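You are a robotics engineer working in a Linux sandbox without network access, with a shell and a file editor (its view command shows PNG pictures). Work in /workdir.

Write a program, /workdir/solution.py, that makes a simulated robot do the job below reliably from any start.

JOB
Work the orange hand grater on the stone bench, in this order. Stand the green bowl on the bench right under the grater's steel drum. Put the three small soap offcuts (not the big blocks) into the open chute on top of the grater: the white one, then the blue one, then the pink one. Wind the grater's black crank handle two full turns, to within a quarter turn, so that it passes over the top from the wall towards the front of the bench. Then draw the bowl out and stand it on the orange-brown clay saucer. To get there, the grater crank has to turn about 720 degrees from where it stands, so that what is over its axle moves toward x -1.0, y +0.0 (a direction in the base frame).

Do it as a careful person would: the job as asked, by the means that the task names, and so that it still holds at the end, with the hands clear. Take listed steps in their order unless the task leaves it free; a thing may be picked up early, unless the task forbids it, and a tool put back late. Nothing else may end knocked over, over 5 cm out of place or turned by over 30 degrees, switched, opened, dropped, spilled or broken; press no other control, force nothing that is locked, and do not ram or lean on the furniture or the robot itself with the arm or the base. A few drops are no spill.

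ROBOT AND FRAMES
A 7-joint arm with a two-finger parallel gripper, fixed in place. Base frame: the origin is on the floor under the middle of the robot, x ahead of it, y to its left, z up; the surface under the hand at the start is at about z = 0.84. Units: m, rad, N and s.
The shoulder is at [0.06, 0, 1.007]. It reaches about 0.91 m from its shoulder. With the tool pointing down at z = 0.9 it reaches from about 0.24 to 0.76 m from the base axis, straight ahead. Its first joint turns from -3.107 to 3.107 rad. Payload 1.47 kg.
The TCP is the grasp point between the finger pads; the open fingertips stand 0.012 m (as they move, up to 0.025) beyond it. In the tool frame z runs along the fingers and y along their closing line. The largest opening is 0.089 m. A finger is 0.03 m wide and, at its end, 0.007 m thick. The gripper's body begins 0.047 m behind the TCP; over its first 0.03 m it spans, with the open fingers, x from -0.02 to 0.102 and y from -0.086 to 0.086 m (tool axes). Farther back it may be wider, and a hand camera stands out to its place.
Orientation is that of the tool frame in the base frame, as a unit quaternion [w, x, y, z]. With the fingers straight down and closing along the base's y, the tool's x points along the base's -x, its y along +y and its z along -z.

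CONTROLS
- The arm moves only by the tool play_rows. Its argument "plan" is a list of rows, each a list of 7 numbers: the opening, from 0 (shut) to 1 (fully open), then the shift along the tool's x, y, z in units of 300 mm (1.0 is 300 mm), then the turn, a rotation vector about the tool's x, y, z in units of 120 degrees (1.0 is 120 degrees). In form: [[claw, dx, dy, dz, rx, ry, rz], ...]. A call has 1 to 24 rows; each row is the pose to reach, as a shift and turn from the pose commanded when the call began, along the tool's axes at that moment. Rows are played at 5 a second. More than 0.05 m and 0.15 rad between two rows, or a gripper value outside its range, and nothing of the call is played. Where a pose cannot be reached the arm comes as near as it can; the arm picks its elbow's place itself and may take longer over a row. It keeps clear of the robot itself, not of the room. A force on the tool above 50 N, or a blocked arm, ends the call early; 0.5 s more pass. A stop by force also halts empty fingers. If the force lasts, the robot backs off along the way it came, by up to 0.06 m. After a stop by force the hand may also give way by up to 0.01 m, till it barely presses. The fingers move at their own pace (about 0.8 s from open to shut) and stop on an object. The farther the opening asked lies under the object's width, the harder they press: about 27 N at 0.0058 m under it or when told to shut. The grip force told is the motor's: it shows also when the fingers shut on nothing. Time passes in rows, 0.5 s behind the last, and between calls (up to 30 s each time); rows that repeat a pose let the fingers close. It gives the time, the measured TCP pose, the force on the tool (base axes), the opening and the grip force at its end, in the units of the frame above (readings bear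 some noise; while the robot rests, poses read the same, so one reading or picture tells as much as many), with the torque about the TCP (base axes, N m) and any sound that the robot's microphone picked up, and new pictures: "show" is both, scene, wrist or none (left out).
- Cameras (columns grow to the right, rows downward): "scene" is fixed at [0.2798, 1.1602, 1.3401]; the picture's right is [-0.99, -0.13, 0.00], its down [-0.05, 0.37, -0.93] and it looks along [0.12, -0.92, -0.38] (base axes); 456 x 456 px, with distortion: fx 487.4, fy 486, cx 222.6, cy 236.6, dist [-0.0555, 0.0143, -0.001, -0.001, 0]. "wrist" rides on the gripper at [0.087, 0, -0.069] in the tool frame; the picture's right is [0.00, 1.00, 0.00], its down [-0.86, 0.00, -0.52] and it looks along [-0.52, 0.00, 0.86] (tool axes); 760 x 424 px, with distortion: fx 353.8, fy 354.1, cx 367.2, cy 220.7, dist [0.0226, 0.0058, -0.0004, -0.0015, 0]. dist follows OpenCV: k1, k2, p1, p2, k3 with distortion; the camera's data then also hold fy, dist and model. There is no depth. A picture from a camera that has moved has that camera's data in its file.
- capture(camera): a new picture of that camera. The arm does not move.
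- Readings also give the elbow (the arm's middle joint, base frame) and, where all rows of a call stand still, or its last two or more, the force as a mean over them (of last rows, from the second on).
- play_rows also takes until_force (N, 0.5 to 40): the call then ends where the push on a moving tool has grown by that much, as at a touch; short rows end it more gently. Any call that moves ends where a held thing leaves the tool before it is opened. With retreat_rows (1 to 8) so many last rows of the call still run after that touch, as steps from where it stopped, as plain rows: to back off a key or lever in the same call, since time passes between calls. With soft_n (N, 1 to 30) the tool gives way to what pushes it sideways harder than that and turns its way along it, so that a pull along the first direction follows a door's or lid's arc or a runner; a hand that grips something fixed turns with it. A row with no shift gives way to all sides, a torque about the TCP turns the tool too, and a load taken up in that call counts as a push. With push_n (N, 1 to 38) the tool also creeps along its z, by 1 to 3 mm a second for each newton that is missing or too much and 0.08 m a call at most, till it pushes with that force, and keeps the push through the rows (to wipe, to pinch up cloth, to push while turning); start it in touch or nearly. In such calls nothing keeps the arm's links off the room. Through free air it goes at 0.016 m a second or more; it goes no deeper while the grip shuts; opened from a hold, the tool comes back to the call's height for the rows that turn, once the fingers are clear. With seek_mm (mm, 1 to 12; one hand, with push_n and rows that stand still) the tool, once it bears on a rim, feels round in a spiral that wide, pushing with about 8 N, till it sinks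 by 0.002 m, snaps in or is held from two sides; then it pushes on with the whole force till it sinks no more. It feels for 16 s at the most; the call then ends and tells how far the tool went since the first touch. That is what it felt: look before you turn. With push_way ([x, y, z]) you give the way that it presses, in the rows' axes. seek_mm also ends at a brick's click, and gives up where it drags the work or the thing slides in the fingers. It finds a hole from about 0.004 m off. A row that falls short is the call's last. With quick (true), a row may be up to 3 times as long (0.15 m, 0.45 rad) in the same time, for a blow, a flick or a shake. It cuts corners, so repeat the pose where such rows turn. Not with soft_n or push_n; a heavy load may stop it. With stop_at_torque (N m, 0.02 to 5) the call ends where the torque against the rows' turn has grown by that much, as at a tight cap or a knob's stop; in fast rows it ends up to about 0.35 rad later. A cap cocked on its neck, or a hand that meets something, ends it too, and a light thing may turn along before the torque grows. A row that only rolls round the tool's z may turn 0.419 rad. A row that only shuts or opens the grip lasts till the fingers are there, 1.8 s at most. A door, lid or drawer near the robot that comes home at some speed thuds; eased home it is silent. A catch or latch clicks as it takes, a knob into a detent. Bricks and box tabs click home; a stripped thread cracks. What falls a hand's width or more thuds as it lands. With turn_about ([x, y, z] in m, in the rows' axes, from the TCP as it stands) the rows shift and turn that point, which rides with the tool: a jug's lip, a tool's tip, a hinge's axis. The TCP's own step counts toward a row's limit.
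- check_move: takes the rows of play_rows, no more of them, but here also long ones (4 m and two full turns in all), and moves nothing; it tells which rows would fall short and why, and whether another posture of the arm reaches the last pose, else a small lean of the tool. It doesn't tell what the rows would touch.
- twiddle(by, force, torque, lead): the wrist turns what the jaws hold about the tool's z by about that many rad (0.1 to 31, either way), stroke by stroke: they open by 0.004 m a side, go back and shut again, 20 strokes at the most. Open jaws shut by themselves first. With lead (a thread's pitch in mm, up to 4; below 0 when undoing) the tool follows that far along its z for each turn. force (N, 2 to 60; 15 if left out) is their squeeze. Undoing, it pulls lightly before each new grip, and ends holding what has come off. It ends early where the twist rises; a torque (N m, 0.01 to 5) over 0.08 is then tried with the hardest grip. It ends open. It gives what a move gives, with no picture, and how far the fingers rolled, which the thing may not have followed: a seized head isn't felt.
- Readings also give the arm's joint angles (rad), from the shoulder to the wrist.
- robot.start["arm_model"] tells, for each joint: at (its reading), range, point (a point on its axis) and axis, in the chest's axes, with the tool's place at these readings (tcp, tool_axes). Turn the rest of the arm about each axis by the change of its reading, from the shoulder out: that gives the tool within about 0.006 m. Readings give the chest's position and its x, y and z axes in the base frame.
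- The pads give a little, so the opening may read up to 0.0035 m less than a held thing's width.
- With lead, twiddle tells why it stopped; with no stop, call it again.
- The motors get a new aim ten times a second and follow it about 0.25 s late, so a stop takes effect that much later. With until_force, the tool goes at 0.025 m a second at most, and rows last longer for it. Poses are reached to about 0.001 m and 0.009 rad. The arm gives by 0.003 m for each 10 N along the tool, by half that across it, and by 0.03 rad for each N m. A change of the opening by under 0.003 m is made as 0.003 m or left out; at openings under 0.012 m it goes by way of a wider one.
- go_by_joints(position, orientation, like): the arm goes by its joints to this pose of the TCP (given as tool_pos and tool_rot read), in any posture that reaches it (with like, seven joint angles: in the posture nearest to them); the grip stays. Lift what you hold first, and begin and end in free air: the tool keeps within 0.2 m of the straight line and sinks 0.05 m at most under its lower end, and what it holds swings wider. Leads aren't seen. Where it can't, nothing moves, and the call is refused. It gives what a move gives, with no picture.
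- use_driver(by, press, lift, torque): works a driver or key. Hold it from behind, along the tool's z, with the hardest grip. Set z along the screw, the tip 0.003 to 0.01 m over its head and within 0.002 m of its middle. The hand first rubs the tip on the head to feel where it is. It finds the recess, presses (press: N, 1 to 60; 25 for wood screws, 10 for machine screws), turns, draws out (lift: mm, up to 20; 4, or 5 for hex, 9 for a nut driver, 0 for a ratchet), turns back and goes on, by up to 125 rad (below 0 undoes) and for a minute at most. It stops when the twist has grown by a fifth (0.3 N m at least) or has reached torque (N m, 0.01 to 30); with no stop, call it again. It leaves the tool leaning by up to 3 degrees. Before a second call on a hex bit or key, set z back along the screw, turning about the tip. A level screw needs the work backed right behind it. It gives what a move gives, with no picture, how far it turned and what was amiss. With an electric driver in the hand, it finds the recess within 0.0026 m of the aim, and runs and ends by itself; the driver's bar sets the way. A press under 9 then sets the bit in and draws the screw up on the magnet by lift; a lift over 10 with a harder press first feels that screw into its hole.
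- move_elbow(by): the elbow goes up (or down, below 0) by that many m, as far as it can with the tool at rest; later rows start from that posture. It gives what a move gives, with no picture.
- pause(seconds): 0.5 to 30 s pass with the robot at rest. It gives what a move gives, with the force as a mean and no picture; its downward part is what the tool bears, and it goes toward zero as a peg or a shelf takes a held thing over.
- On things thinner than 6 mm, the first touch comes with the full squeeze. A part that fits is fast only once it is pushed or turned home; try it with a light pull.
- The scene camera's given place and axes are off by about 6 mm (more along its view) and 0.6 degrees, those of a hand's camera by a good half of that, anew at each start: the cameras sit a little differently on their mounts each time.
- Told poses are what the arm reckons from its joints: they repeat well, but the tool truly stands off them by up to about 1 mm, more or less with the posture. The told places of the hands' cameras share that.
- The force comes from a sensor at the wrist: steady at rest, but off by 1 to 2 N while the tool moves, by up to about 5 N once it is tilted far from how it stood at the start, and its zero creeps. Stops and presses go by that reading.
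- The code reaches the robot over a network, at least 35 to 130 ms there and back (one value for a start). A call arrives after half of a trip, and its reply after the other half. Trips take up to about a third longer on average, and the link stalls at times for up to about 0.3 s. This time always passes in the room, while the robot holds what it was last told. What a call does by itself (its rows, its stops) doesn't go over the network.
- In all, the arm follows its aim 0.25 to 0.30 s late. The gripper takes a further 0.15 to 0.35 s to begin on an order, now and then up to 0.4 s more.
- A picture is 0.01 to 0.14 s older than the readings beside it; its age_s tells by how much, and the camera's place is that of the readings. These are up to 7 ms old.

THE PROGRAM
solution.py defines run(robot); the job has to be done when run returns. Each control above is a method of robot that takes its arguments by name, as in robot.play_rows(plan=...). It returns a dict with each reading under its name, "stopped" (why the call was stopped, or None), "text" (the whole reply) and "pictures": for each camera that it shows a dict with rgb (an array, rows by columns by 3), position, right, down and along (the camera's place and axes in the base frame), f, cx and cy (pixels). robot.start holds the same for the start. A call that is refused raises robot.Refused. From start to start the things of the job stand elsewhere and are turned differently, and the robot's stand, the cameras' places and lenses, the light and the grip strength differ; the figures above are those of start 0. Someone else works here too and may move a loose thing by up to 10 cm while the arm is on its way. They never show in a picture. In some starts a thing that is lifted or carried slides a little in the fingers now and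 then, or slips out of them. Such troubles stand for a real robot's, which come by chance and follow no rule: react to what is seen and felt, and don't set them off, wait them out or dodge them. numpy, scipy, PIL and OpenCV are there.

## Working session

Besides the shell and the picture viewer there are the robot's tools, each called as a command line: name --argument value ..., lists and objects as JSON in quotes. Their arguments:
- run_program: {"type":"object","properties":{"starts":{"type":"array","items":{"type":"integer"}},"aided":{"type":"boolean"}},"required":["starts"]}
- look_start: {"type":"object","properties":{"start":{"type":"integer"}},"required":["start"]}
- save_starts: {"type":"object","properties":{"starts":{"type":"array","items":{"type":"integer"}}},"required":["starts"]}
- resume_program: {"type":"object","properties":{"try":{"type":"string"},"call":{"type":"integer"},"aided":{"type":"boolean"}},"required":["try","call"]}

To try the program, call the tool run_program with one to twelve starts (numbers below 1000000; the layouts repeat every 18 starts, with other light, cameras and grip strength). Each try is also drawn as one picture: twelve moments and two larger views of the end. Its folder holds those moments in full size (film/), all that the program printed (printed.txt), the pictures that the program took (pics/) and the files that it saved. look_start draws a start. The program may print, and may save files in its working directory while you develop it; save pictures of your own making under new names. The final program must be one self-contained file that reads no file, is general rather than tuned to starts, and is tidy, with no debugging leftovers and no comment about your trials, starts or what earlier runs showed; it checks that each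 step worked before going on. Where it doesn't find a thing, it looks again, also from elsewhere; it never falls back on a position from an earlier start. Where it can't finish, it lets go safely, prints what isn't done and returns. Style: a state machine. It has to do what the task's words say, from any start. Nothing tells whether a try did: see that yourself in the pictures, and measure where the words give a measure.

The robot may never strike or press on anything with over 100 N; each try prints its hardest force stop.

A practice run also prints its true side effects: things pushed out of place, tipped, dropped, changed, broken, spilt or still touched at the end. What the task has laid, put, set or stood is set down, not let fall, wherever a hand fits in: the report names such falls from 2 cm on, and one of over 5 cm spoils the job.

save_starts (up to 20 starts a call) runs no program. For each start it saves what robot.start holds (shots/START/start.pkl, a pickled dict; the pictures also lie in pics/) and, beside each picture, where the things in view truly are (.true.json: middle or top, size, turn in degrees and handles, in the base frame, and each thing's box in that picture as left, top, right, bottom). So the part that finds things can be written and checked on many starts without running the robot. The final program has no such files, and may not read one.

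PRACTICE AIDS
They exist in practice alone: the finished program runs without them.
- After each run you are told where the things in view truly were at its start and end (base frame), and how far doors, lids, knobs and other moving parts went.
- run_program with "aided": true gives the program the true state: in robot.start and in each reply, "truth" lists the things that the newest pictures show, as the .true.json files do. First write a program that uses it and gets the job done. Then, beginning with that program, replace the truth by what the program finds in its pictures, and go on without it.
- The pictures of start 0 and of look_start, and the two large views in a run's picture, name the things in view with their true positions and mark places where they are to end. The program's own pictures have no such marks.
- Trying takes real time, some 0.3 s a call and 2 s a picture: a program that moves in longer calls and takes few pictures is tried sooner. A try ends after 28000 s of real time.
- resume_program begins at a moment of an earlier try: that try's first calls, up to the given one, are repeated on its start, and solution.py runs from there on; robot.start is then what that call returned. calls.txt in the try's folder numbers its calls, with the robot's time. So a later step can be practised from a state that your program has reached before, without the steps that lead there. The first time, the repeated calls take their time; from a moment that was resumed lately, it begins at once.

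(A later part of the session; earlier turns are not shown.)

View /tmp/S0.png

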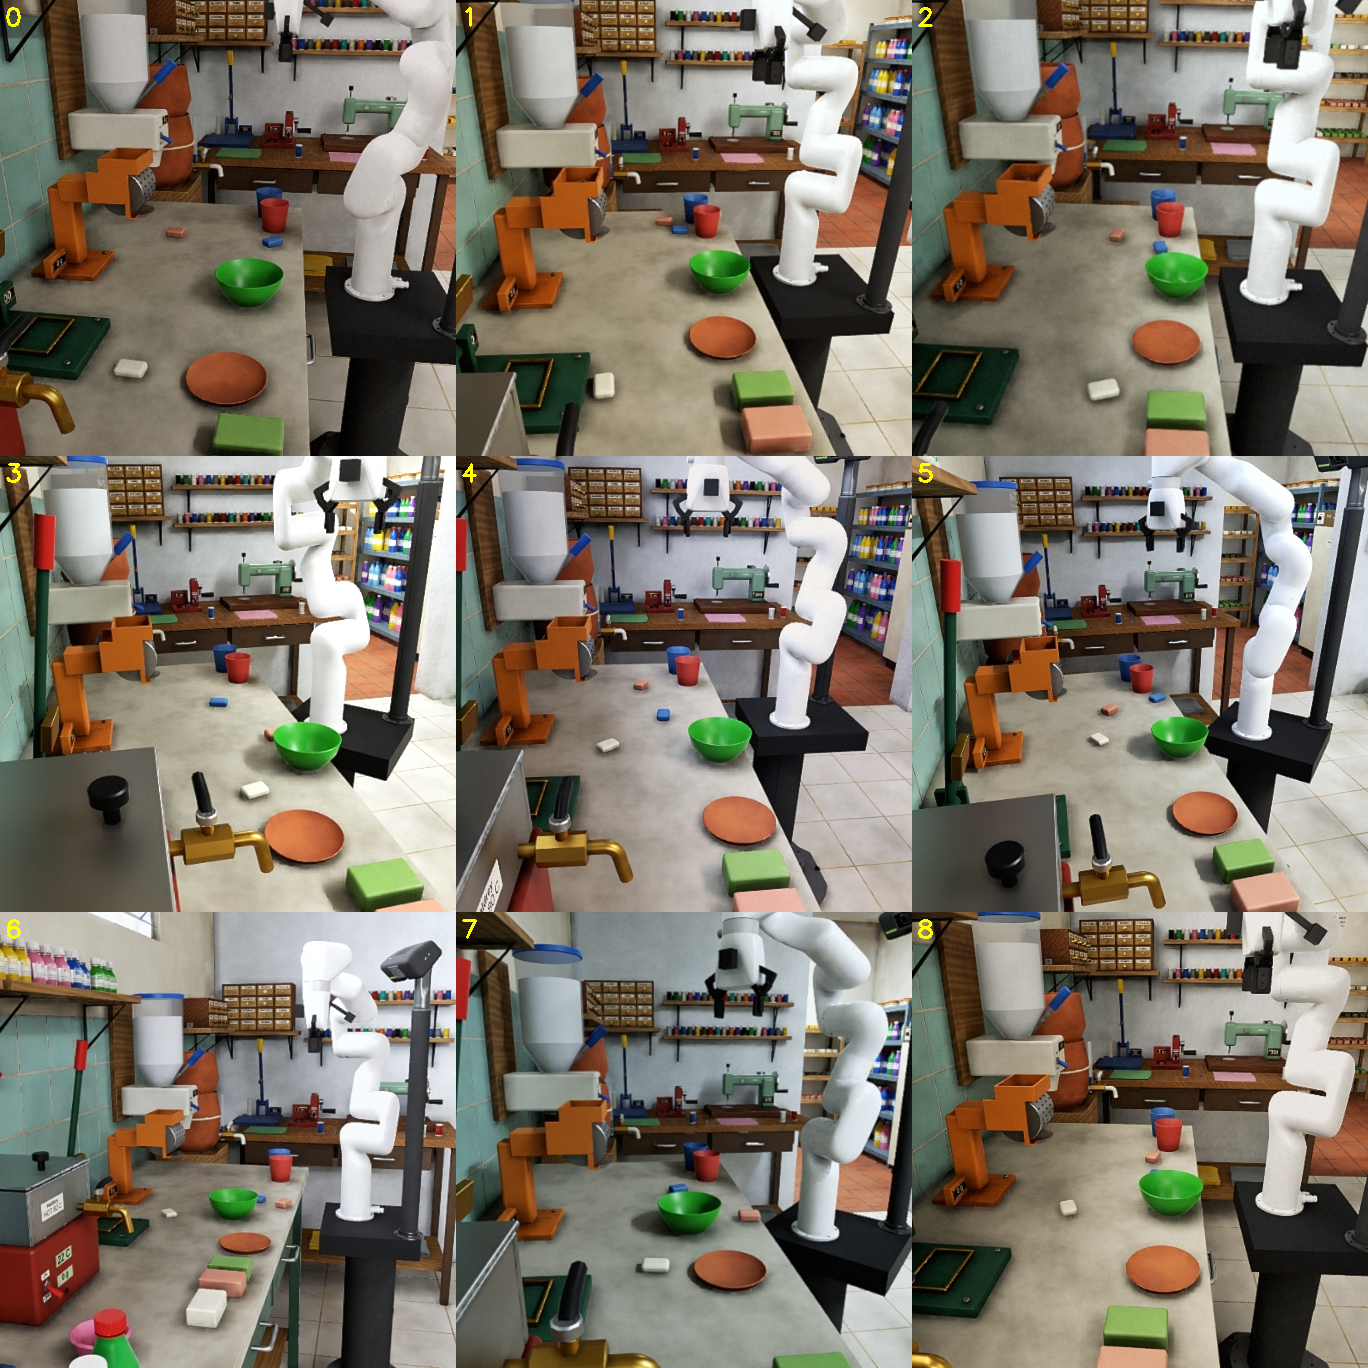

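View /tmp/S1.png

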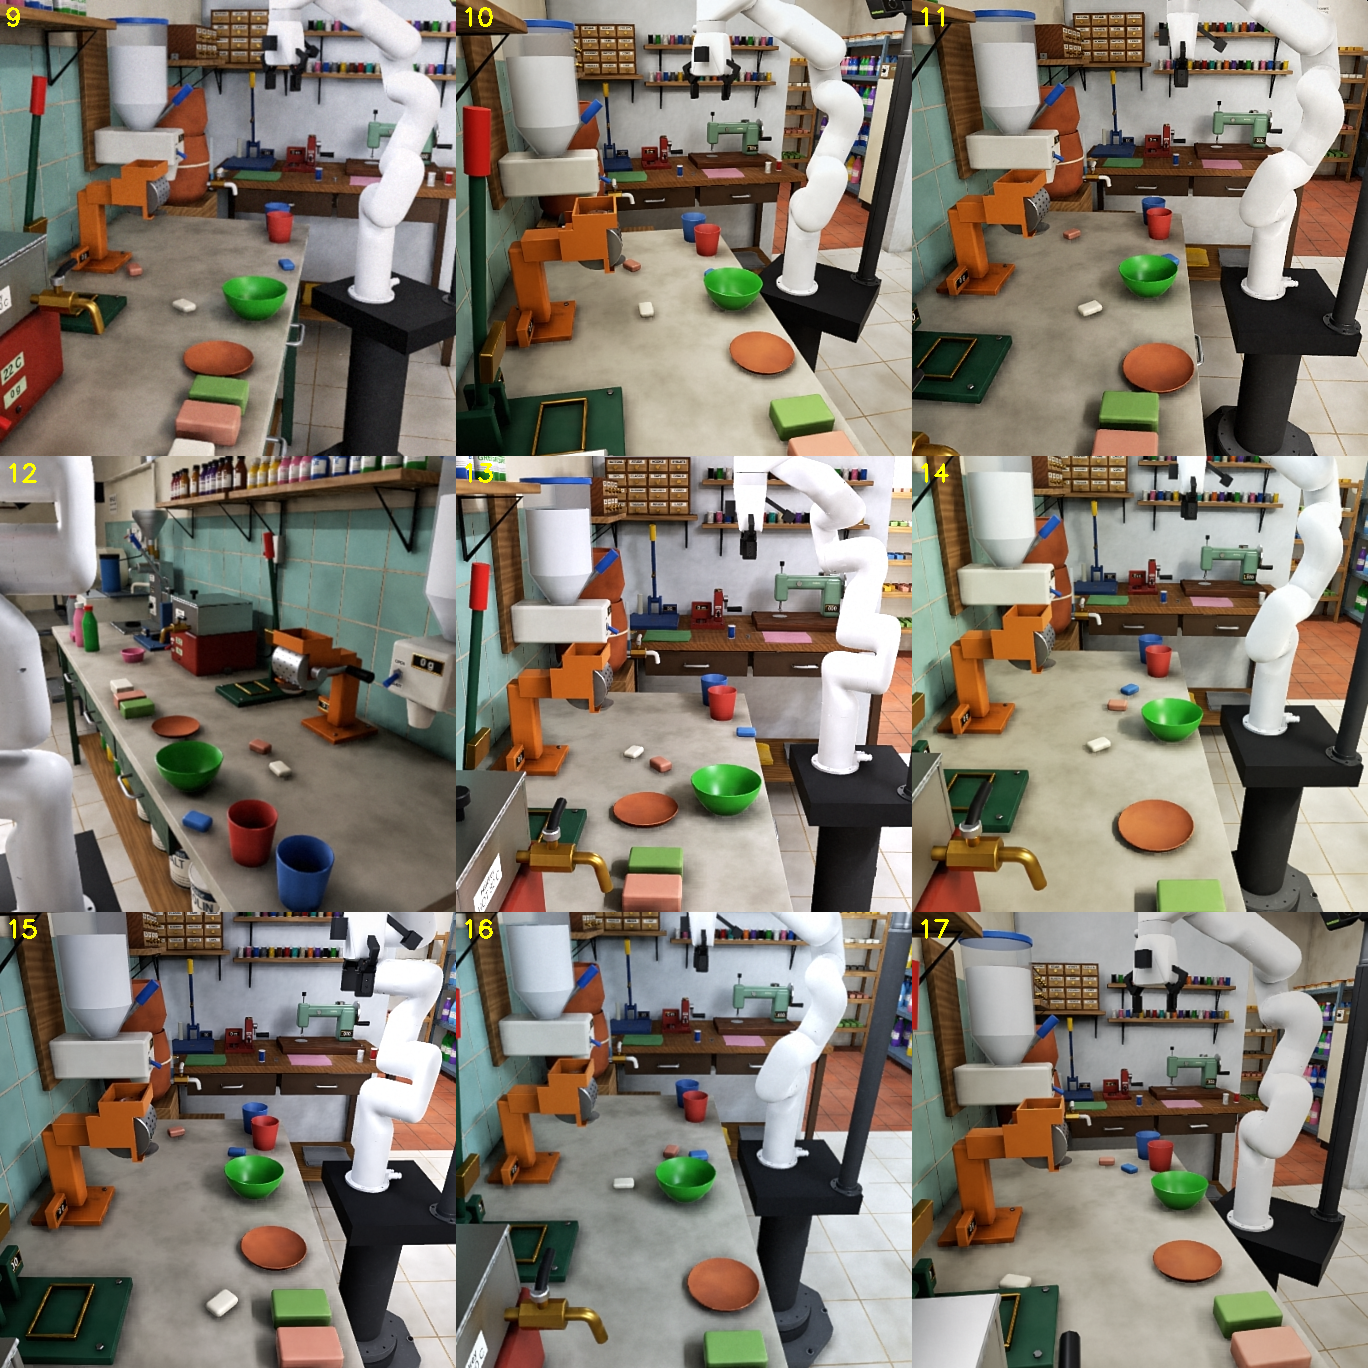

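View /tmp/W0.png

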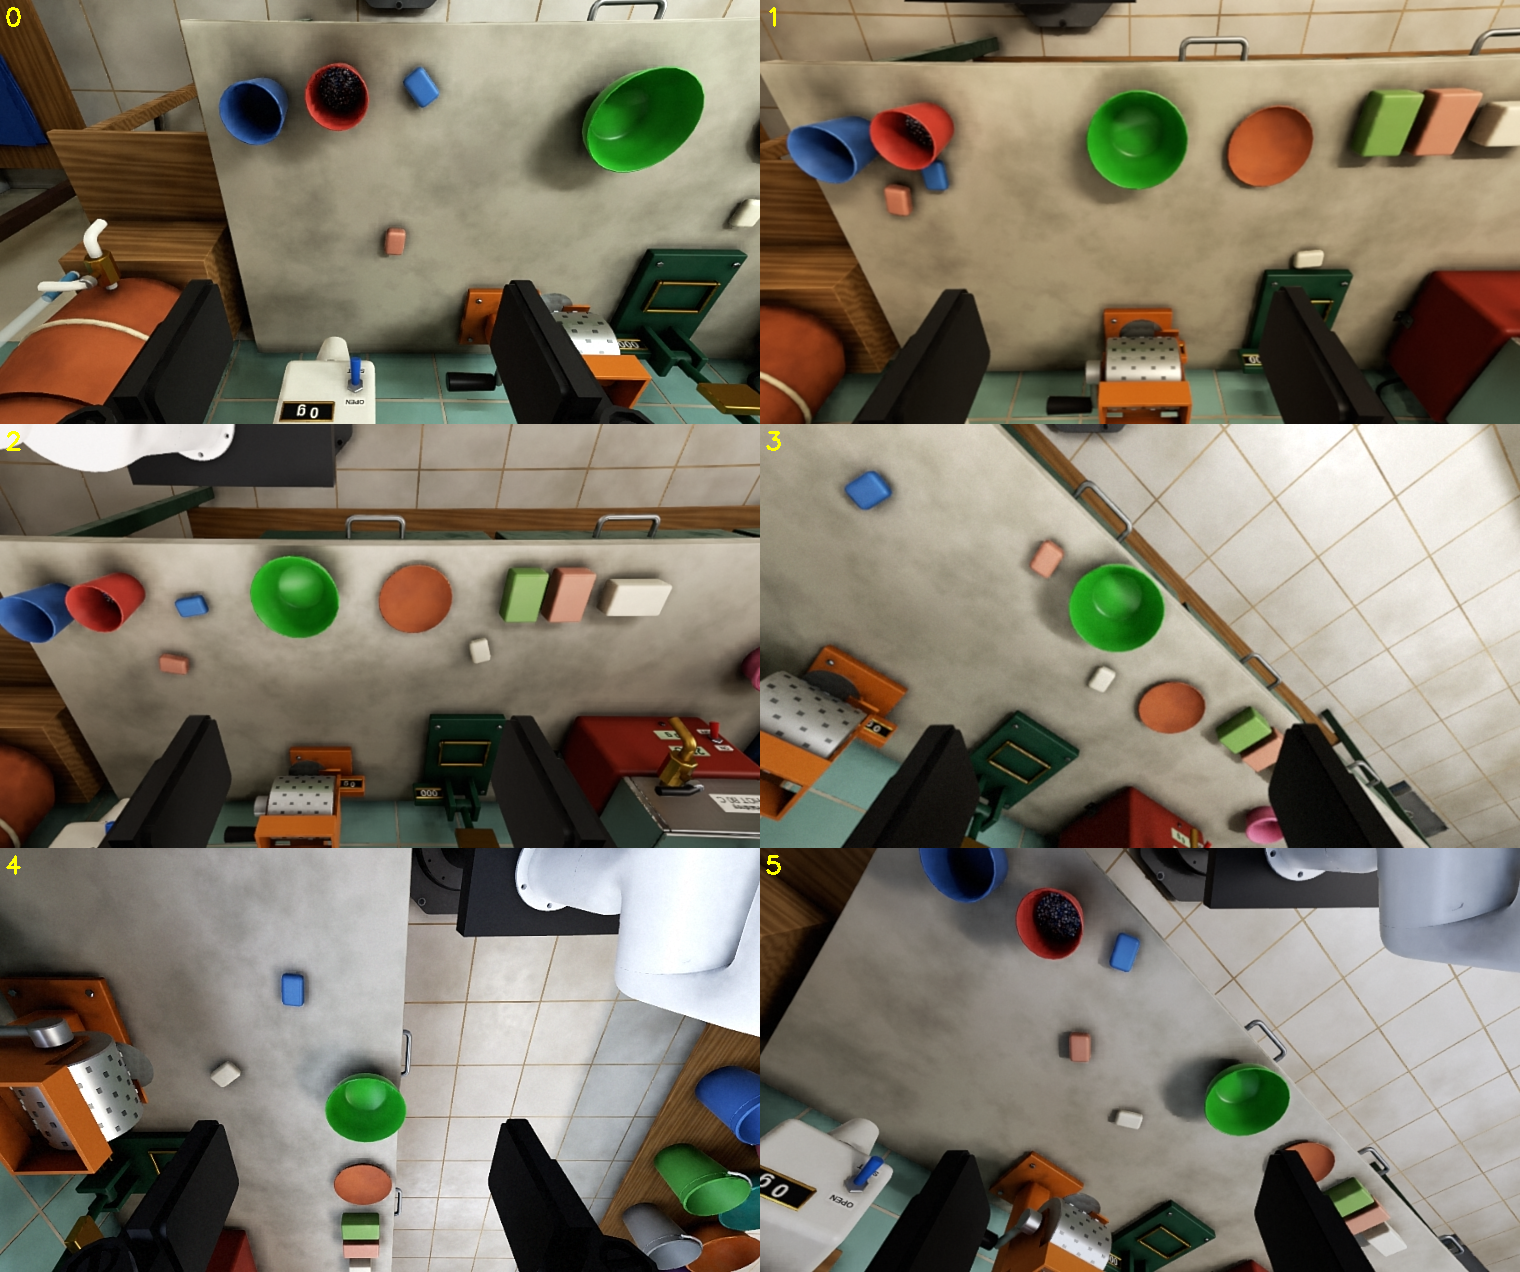

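```bash
mkdir -p /workdir/dev; cd /workdir; cat > dev/base.py <<'E'
import numpy as np, cv2, pickle
from scipy.spatial.transform import Rotation as Rot

def unit(v):
    v=np.asarray(v,float); return v/np.linalg.norm(v)
def q2R(q): return Rot.from_quat([q[1],q[2],q[3],q[0]]).as_matrix()
def R2q(R):
    x,y,z,w=Rot.from_matrix(R).as_quat(); return [float(w),float(x),float(y),float(z)]
def frame(z,x):
    z=unit(z); x=np.asarray(x,float); x=unit(x-z*(x@z)); return np.column_stack([x,np.cross(z,x),z])
class Kin:
    def __init__(s,start):
        m=start['arm_model']; C=np.array(start['chest axes']).T; c=np.array(start['chest position'])
        s.q0=np.array(m['at']); s.rng=np.array(m['range'])
        s.P=np.array(m['point'])@C.T+c; s.A=np.array([unit(a) for a in np.array(m['axis'])@C.T])
        s.tcp=C@np.array(m['tcp'])+c; s.R=C@np.array(m['tool_axes']).T
    def fk(s,q):
        R=np.eye(3); t=np.zeros(3); P=[];A=[]
        for i in range(7):
            p=R@s.P[i]+t; a=R@s.A[i]; P.append(p);A.append(a)
            D=cv2.Rodrigues(a*(q[i]-s.q0[i]))[0]
            R=D@R; t=D@(t-p)+p
        return R@s.tcp+t,R@s.R,np.array(P),np.array(A)
    def ik(s,p,R,q,it=60,margin=0.03):
        q=np.array(q,float)
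        for _ in range(it):
            t,Q,P,A=s.fk(q)
            e=np.r_[p-t,0.3*Rot.from_matrix(R@Q.T).as_rotvec()]
            if np.linalg.norm(e)<2e-4: break
            J=np.vstack([np.cross(A,t-P).T,0.3*A.T])
            free=np.ones(7)
            for k in range(3):
                Jf=J*free
                dq=Jf.T@np.linalg.solve(Jf@Jf.T+1e-4*np.eye(6),e)
                bad=((q<=s.rng[:,0]+margin+1e-6)&(dq<0))|((q>=s.rng[:,1]-margin-1e-6)&(dq>0))
                if not bad.any(): break
                free[bad]=0
            dq*=min(1,0.3/max(1e-9,abs(dq).max()))
            q=np.clip(q+dq,s.rng[:,0]+margin,s.rng[:,1]-margin)
        return q,np.linalg.norm(e)
E
cat > /tmp/k.py <<'E'
import sys; sys.path.insert(0,'/workdir/dev')
from base import *
np.set_printoptions(precision=4,suppress=True,linewidth=150)
d=pickle.load(open('/workdir/shots/0/start.pkl','rb'))
K=Kin(d)
print(*K.fk(np.zeros(7)),sep='\n')
for i in range(18):
    e=pickle.load(open(f'/workdir/shots/{i}/start.pkl','rb'))
    print(i,e['joint angles'],K.fk(e['joint angles'])[0]-e['tool_pos'], e['pictures']['wrist']['cx'],e['pictures']['wrist']['cy'],e['pictures']['wrist']['dist'])
E
python3 /tmp/k.py
```

```text
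[-0.041  -0.0001  1.8895]
[[-1.      0.0003  0.0001]
 [-0.0002 -1.     -0.0002]
 [ 0.0001 -0.0002  1.    ]]
[[ 0.06   -0.0001  1.0071]
 [ 0.06   -0.0001  1.0071]
 [ 0.06   -0.0001  1.3001]
 [ 0.1125 -0.0001  1.3001]
 [ 0.035  -0.0001  1.6426]
 [ 0.035  -0.0001  1.6426]
 [-0.041  -0.0001  1.7397]]
[[ 0.      0.      1.    ]
 [-0.0004  1.      0.    ]
 [-0.     -0.      1.    ]
 [-0.0004  1.      0.    ]
 [ 0.     -0.      1.    ]
 [-0.0003  1.      0.0001]
 [ 0.0001 -0.0002  1.    ]]
0 [-0.635, -0.372, 0.136, 1.356, 0.056, 2.152, 2.665] [-0.      0.      0.0004] 367.2 220.7 [ 0.0226  0.0058 -0.0004 -0.0015  0.    ]
1 [0.831, -0.333, -0.017, 1.333, -0.005, 2.142, -2.33] [0.0002 0.0001 0.0003] 367.2 220.7 [ 0.0226  0.0058 -0.0004 -0.0015  0.    ]
2 [1.038, -0.106, 0.129, 0.922, 0.017, 2.327, -1.963] [ 0.0001 -0.0004 -0.0001] 367.2 220.7 [ 0.0226  0.0058 -0.0004 -0.0015  0.    ]
3 [1.134, -0.412, -0.375, 1.349, -0.18, 2.175, -2.454] [-0.0005 -0.0001 -0.    ] 367.2 220.7 [ 0.0226  0.0058 -0.0004 -0.0015  0.    ]
4 [-1.344, -0.251, -0.003, 1.258, -0.009, 2.133, 1.787] [-0.      0.0002  0.0005] 367.2 220.7 [ 0.0226  0.0058 -0.0004 -0.0015  0.    ]
5 [-1.192, -0.286, 0.023, 1.292, 0.007, 2.136, 1.976] [0.0003 0.0001 0.0001] 367.2 220.7 [ 0.0226  0.0058 -0.0004 -0.0015  0.    ]
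6 [1.129, -0.291, -0.002, 1.297, -0.002, 2.135, -2.016] [-0.     -0.0001 -0.0002] 367.2 220.7 [ 0.0226  0.0058 -0.0004 -0.0015  0.    ]
7 [-0.654, -0.367, 0.098, 1.358, 0.04, 2.147, 2.604] [-0.0004  0.0002  0.0001] 367.2 220.7 [ 0.0226  0.0058 -0.0004 -0.0015  0.    ]
8 [0.925, -0.312, 0.03, 1.314, 0.01, 2.14, -2.182] [ 0.0002 -0.0002  0.0003] 367.2 220.7 [ 0.0226  0.0058 -0.0004 -0.0015  0.    ]
9 [-0.639, -0.358, 0.051, 1.353, 0.023, 2.147, 2.562] [ 0.0002 -0.0001  0.    ] 367.2 220.7 [ 0.0226  0.0058 -0.0004 -0.0015  0.    ]
10 [-1.115, -0.293, 0.003, 1.297, 0.002, 2.136, 2.03] [ 0.0002 -0.0005 -0.0001] 367.2 220.7 [ 0.0226  0.0058 -0.0004 -0.0015  0.    ]
11 [-0.752, -0.414, 0.328, 1.36, 0.157, 2.171, 2.78] [-0.     -0.0001 -0.0003] 367.2 220.7 [ 0.0226  0.0058 -0.0004 -0.0015  0.    ]
12 [1.059, -0.044, 0.08, 1.047, 0.003, 2.138, -1.998] [ 0.0005 -0.0005  0.0003] 367.2 220.7 [ 0.0226  0.0058 -0.0004 -0.0015  0.    ]
13 [1.021, -0.468, -0.463, 1.353, -0.251, 2.199, -2.69] [ 0.0001 -0.0005 -0.0002] 367.2 220.7 [ 0.0226  0.0058 -0.0004 -0.0015  0.    ]
14 [-0.691, -0.372, 0.162, 1.353, 0.066, 2.155, 2.637] [-0.     -0.0005 -0.0001] 367.2 220.7 [ 0.0226  0.0058 -0.0004 -0.0015  0.    ]
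15 [0.75, -0.325, 0.096, 1.323, 0.037, 2.14, -2.279] [-0.0001 -0.     -0.0001] 367.2 220.7 [ 0.0226  0.0058 -0.0004 -0.0015  0.    ]
16 [-0.747, -0.405, 0.293, 1.36, 0.138, 2.166, 2.742] [-0.0001  0.0005  0.0002] 367.2 220.7 [ 0.0226  0.0058 -0.0004 -0.0015  0.    ]
17 [-0.862, -0.318, -0.033, 1.319, -0.012, 2.14, 2.238] [0.0008 0.0005 0.0003] 367.2 220.7 [ 0.0226  0.0058 -0.0004 -0.0015  0.    ]
```

```bash
cd /workdir; cat > dev/ex1.py <<'E'
CAMP=np.array([0.087,0,-0.069]); CAMR=np.column_stack([[0,1,0],[-0.8553,0,-0.5183],[-0.5183,0,0.8553]])
def look_pose(cam,target,up):
    a=unit(np.array(target)-np.array(cam)); d=-np.array(up,float); d=unit(d-a*(a@d)); r=np.cross(d,a)
    Rc=np.column_stack([r,d,a]); R=Rc@CAMR.T; u,_,vt=np.linalg.svd(R); R=u@vt
    return np.array(cam)-R@CAMP,R
def run(robot):
    K=Kin(robot.start); q=np.array(robot.start['joint angles'])
    G=np.array([0.626,0.22,1.04]); out=[]
    views=[((0.35,0.22,1.40),G,(0,0,1)),
           ((0.55,0.22,1.40),G+(0,0,0.05),(1,0,0)),
           ((0.64,0.20,1.33),G+(0,0,0.05),(1,0,0)),
           ((0.42,0.22,1.22),G,(0,0,1)),
           ((0.42,0.08,1.20),G+(0.03,-0.07,0),(0,0,1)),
           ((0.36,0.17,1.06),G+(0.03,-0.03,-0.03),(0,0,1)),
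           ((0.40,0.02,1.08),G+(0.03,-0.05,-0.03),(0,0,1)),
           ((0.40,0.22,1.22),G,(0,0,1)),
           ((0.45,0.42,1.15),G+(0.03,0,-0.05),(0,0,1)),
           ((0.45,0.22,1.40),(0.45,0.22,0.84),(1,0,0)),
           ((0.45,0.214,1.12),(0.327,0.214,0.86),(1,0,0)),
           ((0.35,0.05,1.10),(0.327,0.214,0.86),(0,0,1)),
           ((0.35,0.25,1.10),(0.353,0.418,0.85),(0,0,1)),
           ]
    for cam,t,up in views:
        p,R=look_pose(cam,t,up)
        az=np.arctan2(p[1],p[0]-0.06)
        qq,e=K.ik(p,R,[az,-0.3,0,1.5,0,1.5,0],200)
        print(np.round(p,3),np.round(qq,2),round(e,4))
        if e>0.002: continue
        try:
            r=robot.go_by_joints(position=p.tolist(),orientation=R2q(R),like=qq.tolist())
        except robot.Refused as ex:
            print('refused',ex); continue
        print(r['text'])
        c=robot.capture(camera='wrist'); out.append(c)
    print(c.keys(),c['text'])
    pickle.dump(out,open('ex1.pkl','wb'))
E
cat dev/base.py dev/ex1.py > solution.py
```

```text
(no output)
```

run_program --starts '[1]' --aided true

```text
start 1: the program ran to its end; ended at 37 s after 23 calls; force stops 0; side effects: none; picture: runs/002_start1/film.png
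truly, at the start (base frame, m): grating bowl middle [0.327, 0.214, 0.87], turned -33.0 degrees; grater bowl spot top [0.596, 0.22, 0.84], turned 90.0 degrees; soap offcut middle [0.567, 0.533, 0.848], turned 96.0 degrees; grater chute top [0.626, 0.22, 1.089], turned 90.0 degrees; soap offcut middle [0.394, -0.105, 0.849], turned -3.0 degrees; soap offcut middle [0.438, -0.175, 0.851], turned -12.0 degrees; grater crank middle [0.63, 0.212, 1.04], turned to -0.0 degrees (shut 0.0, open 360.0); drip dish middle [0.353, 0.418, 0.847], turned -153.0 degrees
truly, at the end (base frame, m): grating bowl middle [0.253, 0.336, 0.87], turned -20.0 degrees; grater bowl spot top [0.596, 0.22, 0.84], turned 90.0 degrees; soap offcut middle [0.567, 0.533, 0.848], turned 96.0 degrees; soap offcut middle [0.394, -0.105, 0.849], turned -3.0 degrees; soap offcut middle [0.438, -0.175, 0.851], turned -12.0 degrees; grater crank middle [0.63, 0.212, 1.04], turned to -0.0 degrees (shut 0.0, open 360.0); drip dish middle [0.353, 0.418, 0.847], turned -153.0 degrees; plain soap block middle [0.316, 0.572, 0.858], turned -180.0 degrees; plain soap block middle [0.316, 0.647, 0.858], turned -180.0 degrees; powder pot middle [0.314, -0.118, 0.88], turned 109.0 degrees; doser gate lever middle [0.609, -0.065, 1.092], turned to -0.0 degrees (shut 0.0, open 60.0)
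truly, parts that move: grater crank turns from 0 (shut) to 360 (open) degrees: -0 at the start, -0 to -0 on the way, -0 at the end; doser gate lever turns from 0 (shut) to 60 (open) degrees: -0 at the start, -0 to -0 on the way, -0 at the end; soap press lever turns from 0 (shut) to 82 (open) degrees: -0 at the start, -0 to -0 on the way, -0 at the end; doser lever turns from 0 (shut) to 46 (open) degrees: -0 at the start, -0 to -0 on the way, -0 at the end
bow: [0.0579, 0.29, 1.075]
chest position: [-0.0, 0.0, 1.0069]
chest axes: [[1.0, 0.0, 0.0], [0.0, 1.0, 0.0], [0.0, 0.0, 1.0]]
[0.457 0.22  1.125] [-0.52 -1.15  0.99  2.79 -0.32 -0.23  1.18] 0.0
refused it found no way there; nothing moved
[0.502 0.37  1.066] [ 0.56  0.81  0.89  1.52 -1.88  2.29  2.13] 0.0
t: 27.5
tool_pos: [0.5017, 0.3698, 1.0655]
tool_rot: [0.271, 0.644, -0.261, 0.666]
ft_force: [0.1, 0.5, 0.7]
torque: [0.06, 0.08, -0.05]
opening: 0.0888
grasp_force: 0.1
joint angles: [0.599, 0.778, 0.827, 1.518, -1.829, 2.255, 2.136]
elbow: [0.2291, 0.1618, 1.1901]
chest position: [-0.0, 0.0, 1.0069]
chest axes: [[1.0, 0.0, 0.0], [0.0, 1.0, 0.0], [0.0, 0.0, 1.0]]
[0.411 0.22  1.296] [ 0.44 -0.39  0.21  1.64 -0.24  1.44  0.64] 0.0002
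t: 30.1
tool_pos: [0.411, 0.2195, 1.2965]
tool_rot: [-0.001, 0.963, -0.001, 0.27]
ft_force: [0.2, 0.0, 0.3]
torque: [0.01, 0.05, 0.0]
opening: 0.0888
grasp_force: 0.1
joint angles: [0.45, -0.393, 0.206, 1.644, -0.246, 1.442, 0.639]
elbow: [-0.003, -0.019, 1.2971]
chest position: [-0.0, 0.0, 1.0069]
chest axes: [[1.0, 0.0, 0.0], [0.0, 1.0, 0.0], [0.0, 0.0, 1.0]]
[0.371 0.214 1.042] [ 0.5  -0.42  0.12  2.25 -0.01  1.22  0.61] 0.0001
t: 31.7
tool_pos: [0.3706, 0.2138, 1.0422]
tool_rot: [0.002, 0.999, -0.001, 0.051]
ft_force: [0.1, -0.1, 0.0]
torque: [0.01, 0.01, 0.0]
opening: 0.0888
grasp_force: 0.1
joint angles: [0.48, -0.417, 0.133, 2.248, -0.007, 1.227, 0.607]
elbow: [-0.006, -0.0271, 1.2959]
chest position: [-0.0, 0.0, 1.0069]
chest axes: [[1.0, 0.0, 0.0], [0.0, 1.0, 0.0], [0.0, 0.0, 1.0]]
[0.346 0.077 0.992] [ 0.92 -0.88 -1.22  2.58  0.33  1.23 -1.88] 0.0002
t: 35.3
tool_pos: [0.3459, 0.0771, 0.9919]
tool_rot: [-0.411, 0.55, 0.634, 0.356]
ft_force: [0.5, -1.0, -1.1]
torque: [0.17, 0.06, 0.0]
opening: 0.0888
grasp_force: 0.0
joint angles: [0.929, -0.88, -1.229, 2.574, 0.333, 1.234, -1.881]
elbow: [-0.029, -0.2009, 1.2071]
chest position: [-0.0, 0.0, 1.0069]
chest axes: [[1.0, 0.0, 0.0], [0.0, 1.0, 0.0], [0.0, 0.0, 1.0]]
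[0.35  0.276 0.992] [ 1.51 -1.   -1.09  2.82  0.46  0.32 -1.55] 0.0001
t: 37.1
tool_pos: [0.3499, 0.2761, 0.9918]
tool_rot: [-0.378, 0.601, 0.591, 0.382]
ft_force: [0.3, -1.0, -0.8]
torque: [0.14, 0.03, 0.01]
opening: 0.0888
grasp_force: 0.1
joint angles: [1.51, -0.995, -1.087, 2.82, 0.457, 0.328, -1.543]
elbow: [0.0919, -0.235, 1.1871]
chest position: [-0.0, 0.0, 1.0069]
chest axes: [[1.0, 0.0001, 0.0], [-0.0001, 1.0, 0.0], [0.0, 0.0, 1.0]]
dict_keys(['stopped', 'text', 'taken', 'truth', 'pictures']) taken
```

```bash
cd /workdir; ls -R runs | head -60; grep -v -E "^(t:|tool_|ft_|torque|opening|grasp|joint|elbow|chest)" runs/002_start1/printed.txt; cat runs/002_start1/calls.txt | cut -c1-150
```

```text
runs:
002_start1

runs/002_start1:
calls.txt
ex1.pkl
film
film.png
pics
printed.txt
solution.py

runs/002_start1/film:
00_0s.png
01_5s.png
02_5s.png
03_14s.png
04_14s.png
05_22s.png
06_22s.png
07_28s.png
08_28s.png
09_35s.png
10_35s.png
11_37s.png

runs/002_start1/pics:
000_scene.json
000_scene.png
000_wrist.json
000_wrist.png
003_wrist.json
003_wrist.png
005_wrist.json
005_wrist.png
007_wrist.json
007_wrist.png
011_wrist.json
011_wrist.png
015_wrist.json
015_wrist.png
019_wrist.json
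019_wrist.png
021_wrist.json
021_wrist.png
023_wrist.json
023_wrist.png
026_wrist.json
026_wrist.png
028_wrist.json
028_wrist.png
[0.383 0.22  1.294] [ 0.21 -0.91  0.41  2.32 -0.46  0.7   0.85] 0.0
[0.537 0.22  1.29 ] [ 0.3  -0.25  0.23  1.69 -0.38  1.02  0.63] 0.0
[0.595 0.208 1.229] [ 0.32  0.03  0.1   1.44 -0.14  1.2   0.46] 0.0001
[0.473 0.22  1.122] [-0.55 -1.07  0.98  2.74 -0.35 -0.22  1.16] 0.0
refused it found no way there; nothing moved
[0.483 0.099 1.111] [ 0.51 -0.38 -0.33  2.97 -0.1  -1.   -0.07] 0.0
[0.456 0.176 1.005] [-1.36 -1.2   2.21  2.73  1.08 -1.38  0.82] 0.0
refused it found no way there; nothing moved
[0.48  0.067 1.018] [ 1.71 -1.28 -2.08  2.84 -1.03 -1.14 -0.9 ] 0.0
[0.457 0.22  1.125] [-0.52 -1.15  0.99  2.79 -0.32 -0.23  1.18] 0.0
refused it found no way there; nothing moved
[0.502 0.37  1.066] [ 0.56  0.81  0.89  1.52 -1.88  2.29  2.13] 0.0
[0.411 0.22  1.296] [ 0.44 -0.39  0.21  1.64 -0.24  1.44  0.64] 0.0002
[0.371 0.214 1.042] [ 0.5  -0.42  0.12  2.25 -0.01  1.22  0.61] 0.0001
[0.346 0.077 0.992] [ 0.92 -0.88 -1.22  2.58  0.33  1.23 -1.88] 0.0002
[0.35  0.276 0.992] [ 1.51 -1.   -1.09  2.82  0.46  0.32 -1.55] 0.0001
dict_keys(['stopped', 'text', 'taken', 'truth', 'pictures']) taken
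1 5.2 s go_by_joints
2 5.3 s capture
3 8.8 s go_by_joints
4 8.8 s capture
5 9.9 s go_by_joints
6 9.9 s capture
7 13.5 s go_by_joints
8 13.5 s capture
9 21.9 s go_by_joints
10 21.9 s capture
11 27.5 s go_by_joints
12 27.6 s capture
13 30.1 s go_by_joints
14 30.1 s capture
15 31.7 s go_by_joints
16 31.8 s capture
17 35.3 s go_by_joints
18 35.4 s capture
19 37.1 s go_by_joints
20 37.2 s capture
```

View /workdir/runs/002_start1/film.png

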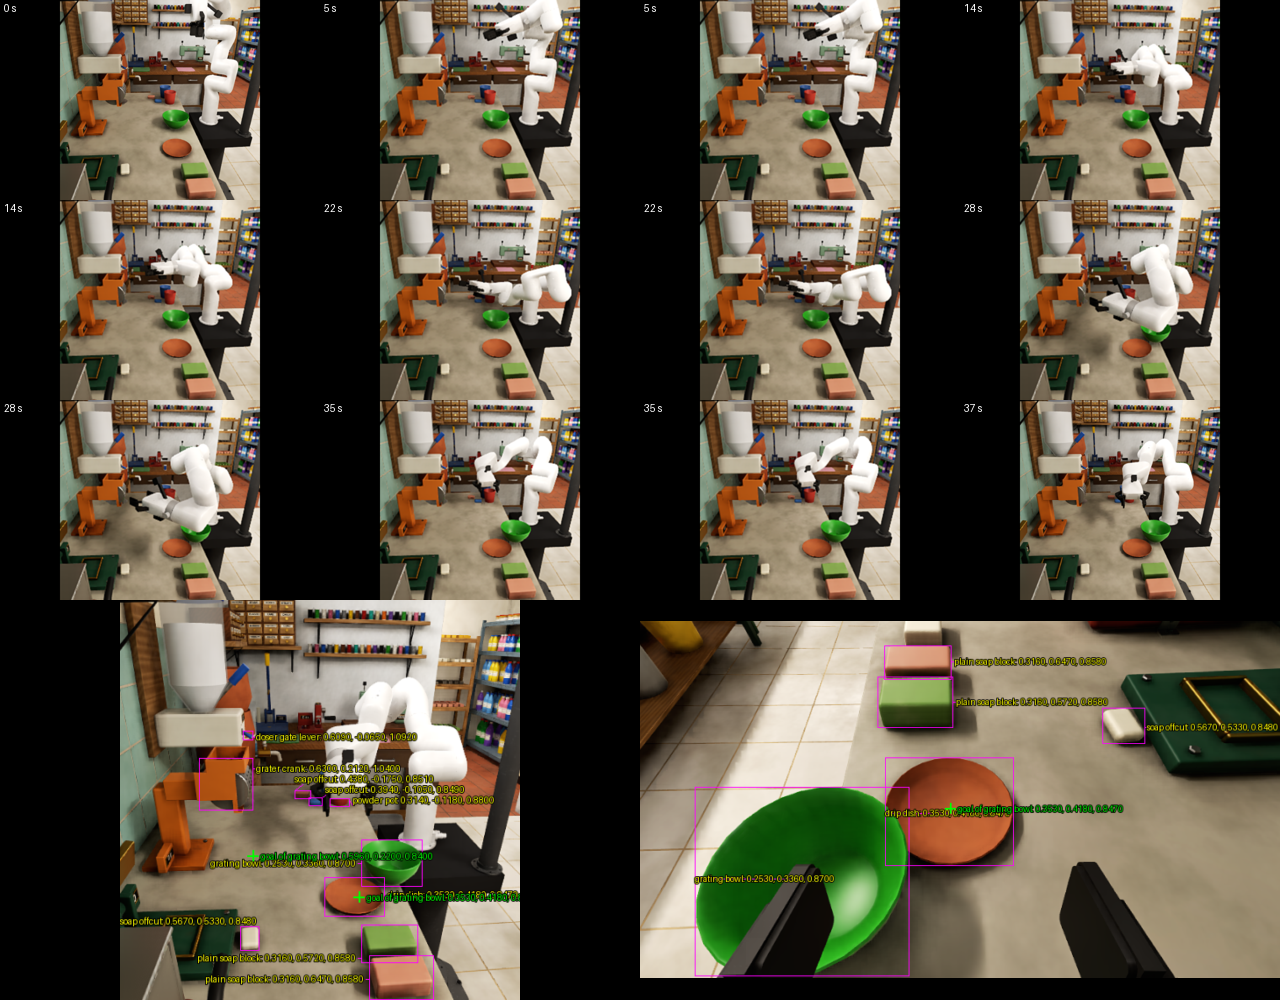

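```bash
cd /workdir; cat > dev/mont.py <<'E'
import sys,cv2,numpy as np
# usage: mont.py out cols scale files...
out=sys.argv[1]; cols=int(sys.argv[2]); sc=float(sys.argv[3]); ims=[]
for f in sys.argv[4:]:
    im=cv2.imread(f); im=cv2.resize(im,None,fx=sc,fy=sc,interpolation=cv2.INTER_AREA if sc<1 else cv2.INTER_CUBIC)
    cv2.putText(im,'/'.join(f.split('/')[-3::2]),(3,14),0,0.45,(0,255,255),1); ims.append(im)
h=max(i.shape[0] for i in ims); w=max(i.shape[1] for i in ims)
ims=[cv2.copyMakeBorder(i,0,h-i.shape[0],0,w-i.shape[1],0) for i in ims]
while len(ims)%cols: ims.append(np.zeros_like(ims[0]))
cv2.imwrite(out,np.vstack([np.hstack(ims[i:i+cols]) for i in range(0,len(ims),cols)]))
E
cd runs/002_start1/pics; python3 /workdir/dev/mont.py /tmp/a.png 2 1 003_wrist.png 005_wrist.png 007_wrist.png 011_wrist.png 015_wrist.png 019_wrist.png
```

```text
(no output)
```

View /tmp/a.png

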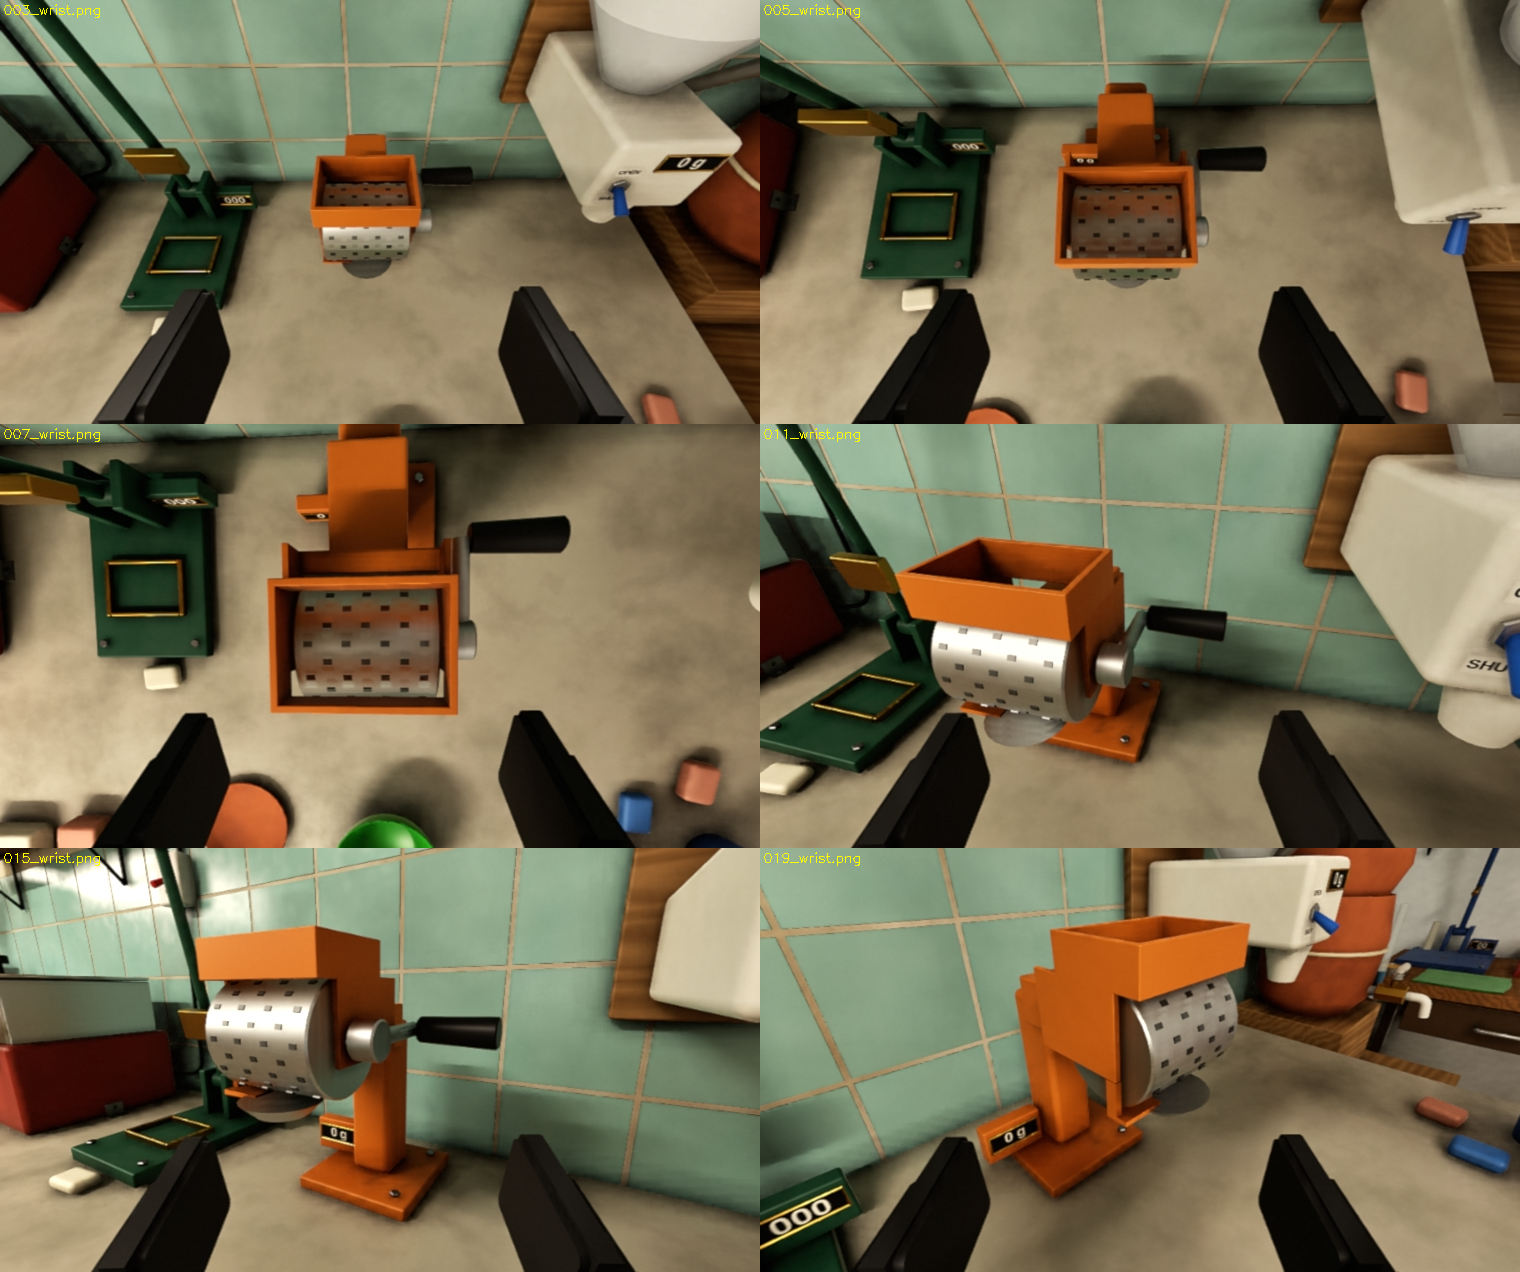

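```bash
cd /workdir; cat > dev/cam.py <<'E'
import numpy as np, cv2, json
def load(f):
    d=json.load(open(f[:-4]+'.json')); d['rgb']=cv2.imread(f)[...,::-1].copy(); return d
def KD(c): return np.array([[c['f'],0,c['cx']],[0,c.get('fy',c['f']),c['cy']],[0,0,1.]]),np.array(c.get('dist',[0]*5),float)
def RC(c):
    R=np.column_stack([c['right'],c['down'],c['along']]); u,_,v=np.linalg.svd(R); return u@v
def ray(c,uv):
    K,D=KD(c); n=cv2.undistortPoints(np.array(uv,float).reshape(-1,1,2),K,D).reshape(-1,2)
    d=np.c_[n,np.ones(len(n))]@RC(c).T; return d/np.linalg.norm(d,axis=1)[:,None]
def proj(c,P):
    K,D=KD(c); Q=(np.array(P,float).reshape(-1,3)-c['position'])@RC(c)
    return cv2.projectPoints(Q,np.zeros(3),np.zeros(3),K,D)[0].reshape(-1,2)
def onz(c,uv,z):
    d=ray(c,uv); p=np.array(c['position']); return p+d*((z-p[2])/d[:,2])[:,None]
def tri(obs):
    A=np.zeros((3,3));b=np.zeros(3)
    for c,uv in obs:
        d=ray(c,uv)[0]; M=np.eye(3)-np.outer(d,d); A+=M; b+=M@c['position']
    P=np.linalg.solve(A,b); return P,[np.round(proj(c,P)[0]-uv,1).tolist() for c,uv in obs]
E
cat > /tmp/t.py <<'E'
import sys; sys.path.insert(0,'/workdir/dev')
from cam import *
from scipy.optimize import least_squares
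from scipy.spatial.transform import Rotation as Rot
np.set_printoptions(precision=4,suppress=True,linewidth=150)
C={k:load(f'/workdir/runs/002_start1/pics/{k:03d}_wrist.png') for k in (3,5,7,11,15,19)}
O={'BL':{3:(317,156),5:(300,167),7:(268,154),11:(220,115),19:(291,81)},
'BR':{3:(415,156),5:(434,166),7:(458,151),11:(351,124),15:(380,92),19:(395,68)},
'FL':{3:(311,209),5:(295,266),7:(271,288),11:(137,148),15:(196,89),19:(378,97)},
'FR':{3:(420,209),5:(437,266),7:(457,289),11:(307,172),15:(318,78),19:(489,75)},
'FRlow':{3:(417,227),11:(307,217),15:(318,130),19:(484,112)},
'hend':{3:(472,176),5:(505,158),7:(569,109),11:(465,203),15:(499,184)},
'hroot':{3:(421,176),5:(439,159),7:(470,115),11:(388,194),15:(419,181)},
'hub':{3:(429,221),5:(444,231),7:(471,216),11:(362,242),15:(376,194)},
'doserFLtop':{3:(632,146)},
'doserFLbot':{3:(584,205),5:(640,222),11:(670,258)},
'doserBLbot':{3:(527,92),11:(582,127),15:(650,141)},
'baseFR':{11:(377,330),15:(405,362)},
'baseFL':{15:(301,330),19:(297,340)},
'baseBR':{7:(434,39),11:(401,257),15:(448,303)},
'spout':{11:(266,302),15:(277,259),19:(417,246)},
'pressFR':{3:(224,305),5:(219,277),7:(212,230),11:(102,341)},
'pressFL':{3:(122,305),5:(101,276),7:(97,231),15:(72,305)},
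}
def adj(x):
    D={}
    for k,c in C.items():
        R=RC(c); e=dict(c); e['position']=np.array(c['position'])+R@x[:3]; Rn=R@Rot.from_rotvec(x[3:]).as_matrix()
        e['right'],e['down'],e['along']=Rn.T; D[k]=e
    return D
def res(x):
    D=adj(x); r=[]
    for n in('BL','BR','FL','FR','hend','hroot'):
        obs=[(D[k],uv) for k,uv in O[n].items()]; P,_=tri(obs)
        for c,uv in obs: r+=list(proj(c,P)[0]-uv)
    P=[tri([(D[k],uv) for k,uv in O[n].items()])[0] for n in('BL','BR','FL','FR')]
    r+=list((np.mean(P,0)[:2]-[0.626,0.22])/0.0005)
    r.append((tri([(D[k],uv) for k,uv in O['hend'].items()])[0][2]-1.04)/0.0005)
    return np.r_[r,x[:3]/0.003,x[3:]/0.006]
x=least_squares(res,np.zeros(6),x_scale=0.003).x; print(x)
D=adj(x)
for n,o in O.items():
    if len(o)>1:
        P,e=tri([(D[k],uv) for k,uv in o.items()]); print(n,P-[0.626,0.22,0],e)
import pickle; pickle.dump(D,open('/tmp/D.pkl','wb'))
E
python3 /tmp/t.py
```

```text
[ 0.0023 -0.0001  0.003   0.0028 -0.0031  0.0029]
BL [0.0412 0.0566 1.1135] [[0.7, -0.2], [-0.4, 0.0], [-0.2, 0.6], [-0.3, -1.0], [-0.2, 1.4]]
BR [ 0.0428 -0.0567  1.1139] [[-1.4, -1.7], [-1.9, -1.1], [-0.4, -2.2], [1.2, 1.1], [-0.7, 0.9], [5.6, 0.3]]
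FL [-0.0414  0.0563  1.1147] [[0.0, 0.2], [-0.2, -2.6], [-0.8, 1.3], [0.2, 0.9], [-0.5, 0.4], [1.8, -0.7]]
FR [-0.0407 -0.0577  1.1139] [[0.9, -0.2], [0.7, -3.4], [0.7, 2.2], [-0.8, -0.7], [-3.1, 0.3], [0.2, 1.9]]
FRlow [-0.0419 -0.0572  1.0857] [[0.6, -1.0], [2.4, -1.8], [-3.0, -3.6], [-0.0, 5.3]]
hend [ 0.08   -0.1484  1.0414] [[-0.5, -0.7], [-0.5, 0.8], [-1.8, 1.0], [1.9, -0.7], [0.8, 0.2]]
hroot [ 0.0796 -0.0778  1.0402] [[0.2, 0.3], [-0.6, 0.8], [0.2, -1.2], [0.7, -0.7], [-0.4, 0.0]]
hub [ 0.0001 -0.0788  1.0402] [[-1.2, 0.0], [-1.0, 0.9], [-1.1, 0.6], [3.0, 0.4], [1.7, -1.4]]
doserFLbot [ 0.0052 -0.2645  1.0631] [[-1.7, 0.8], [3.4, -0.4], [-1.3, 0.1]]
doserBLbot [ 0.2337 -0.258   1.0715] [[0.7, 0.6], [-0.1, -2.3], [-0.9, 1.8]]
baseFR [ 0.0762 -0.0693  0.8526] [[0.2, -0.1], [-0.2, 0.1]]
baseFL [0.0686 0.0634 0.8548] [[0.1, -0.1], [0.1, 0.2]]
baseBR [ 0.2156 -0.0686  0.8584] [[1.4, -0.6], [-0.4, -0.4], [-0.9, 0.6]]
spout [-0.0291 -0.0038  0.9865] [[1.0, -0.8], [-0.1, -1.2], [0.6, 1.8]]
pressFR [-0.029   0.2296  0.8574] [[1.4, -0.5], [-4.1, -0.7], [2.5, 1.4], [0.7, 0.4]]
pressFL [-0.0273  0.4023  0.8496] [[-1.9, 1.5], [0.8, 0.1], [2.2, -1.7], [-0.1, -1.7]]
```

```bash
cd /workdir/runs/002_start1/pics; python3 /workdir/dev/mont.py /tmp/a.png 2 1 021_wrist.png 023_wrist.png 026_wrist.png 028_wrist.png; cd /workdir; python3 - <<'E'
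import cv2,numpy as np
a=cv2.imread('shots/7/pics/000_scene.png')[265:335,185:275]
b=cv2.imread('shots/3/pics/000_scene.png')[0:100,290:420]
c=cv2.imread('shots/7/pics/000_scene.png')[0:120,225:345]
d=cv2.imread('shots/6/pics/000_scene.png')[20:150,285:385]
L=[cv2.resize(i,None,fx=450/i.shape[0],fy=450/i.shape[0],interpolation=cv2.INTER_CUBIC) for i in (a,b,d)]
cv2.imwrite('/tmp/b.png',np.hstack(L))
E
```

```text
(no output)
```

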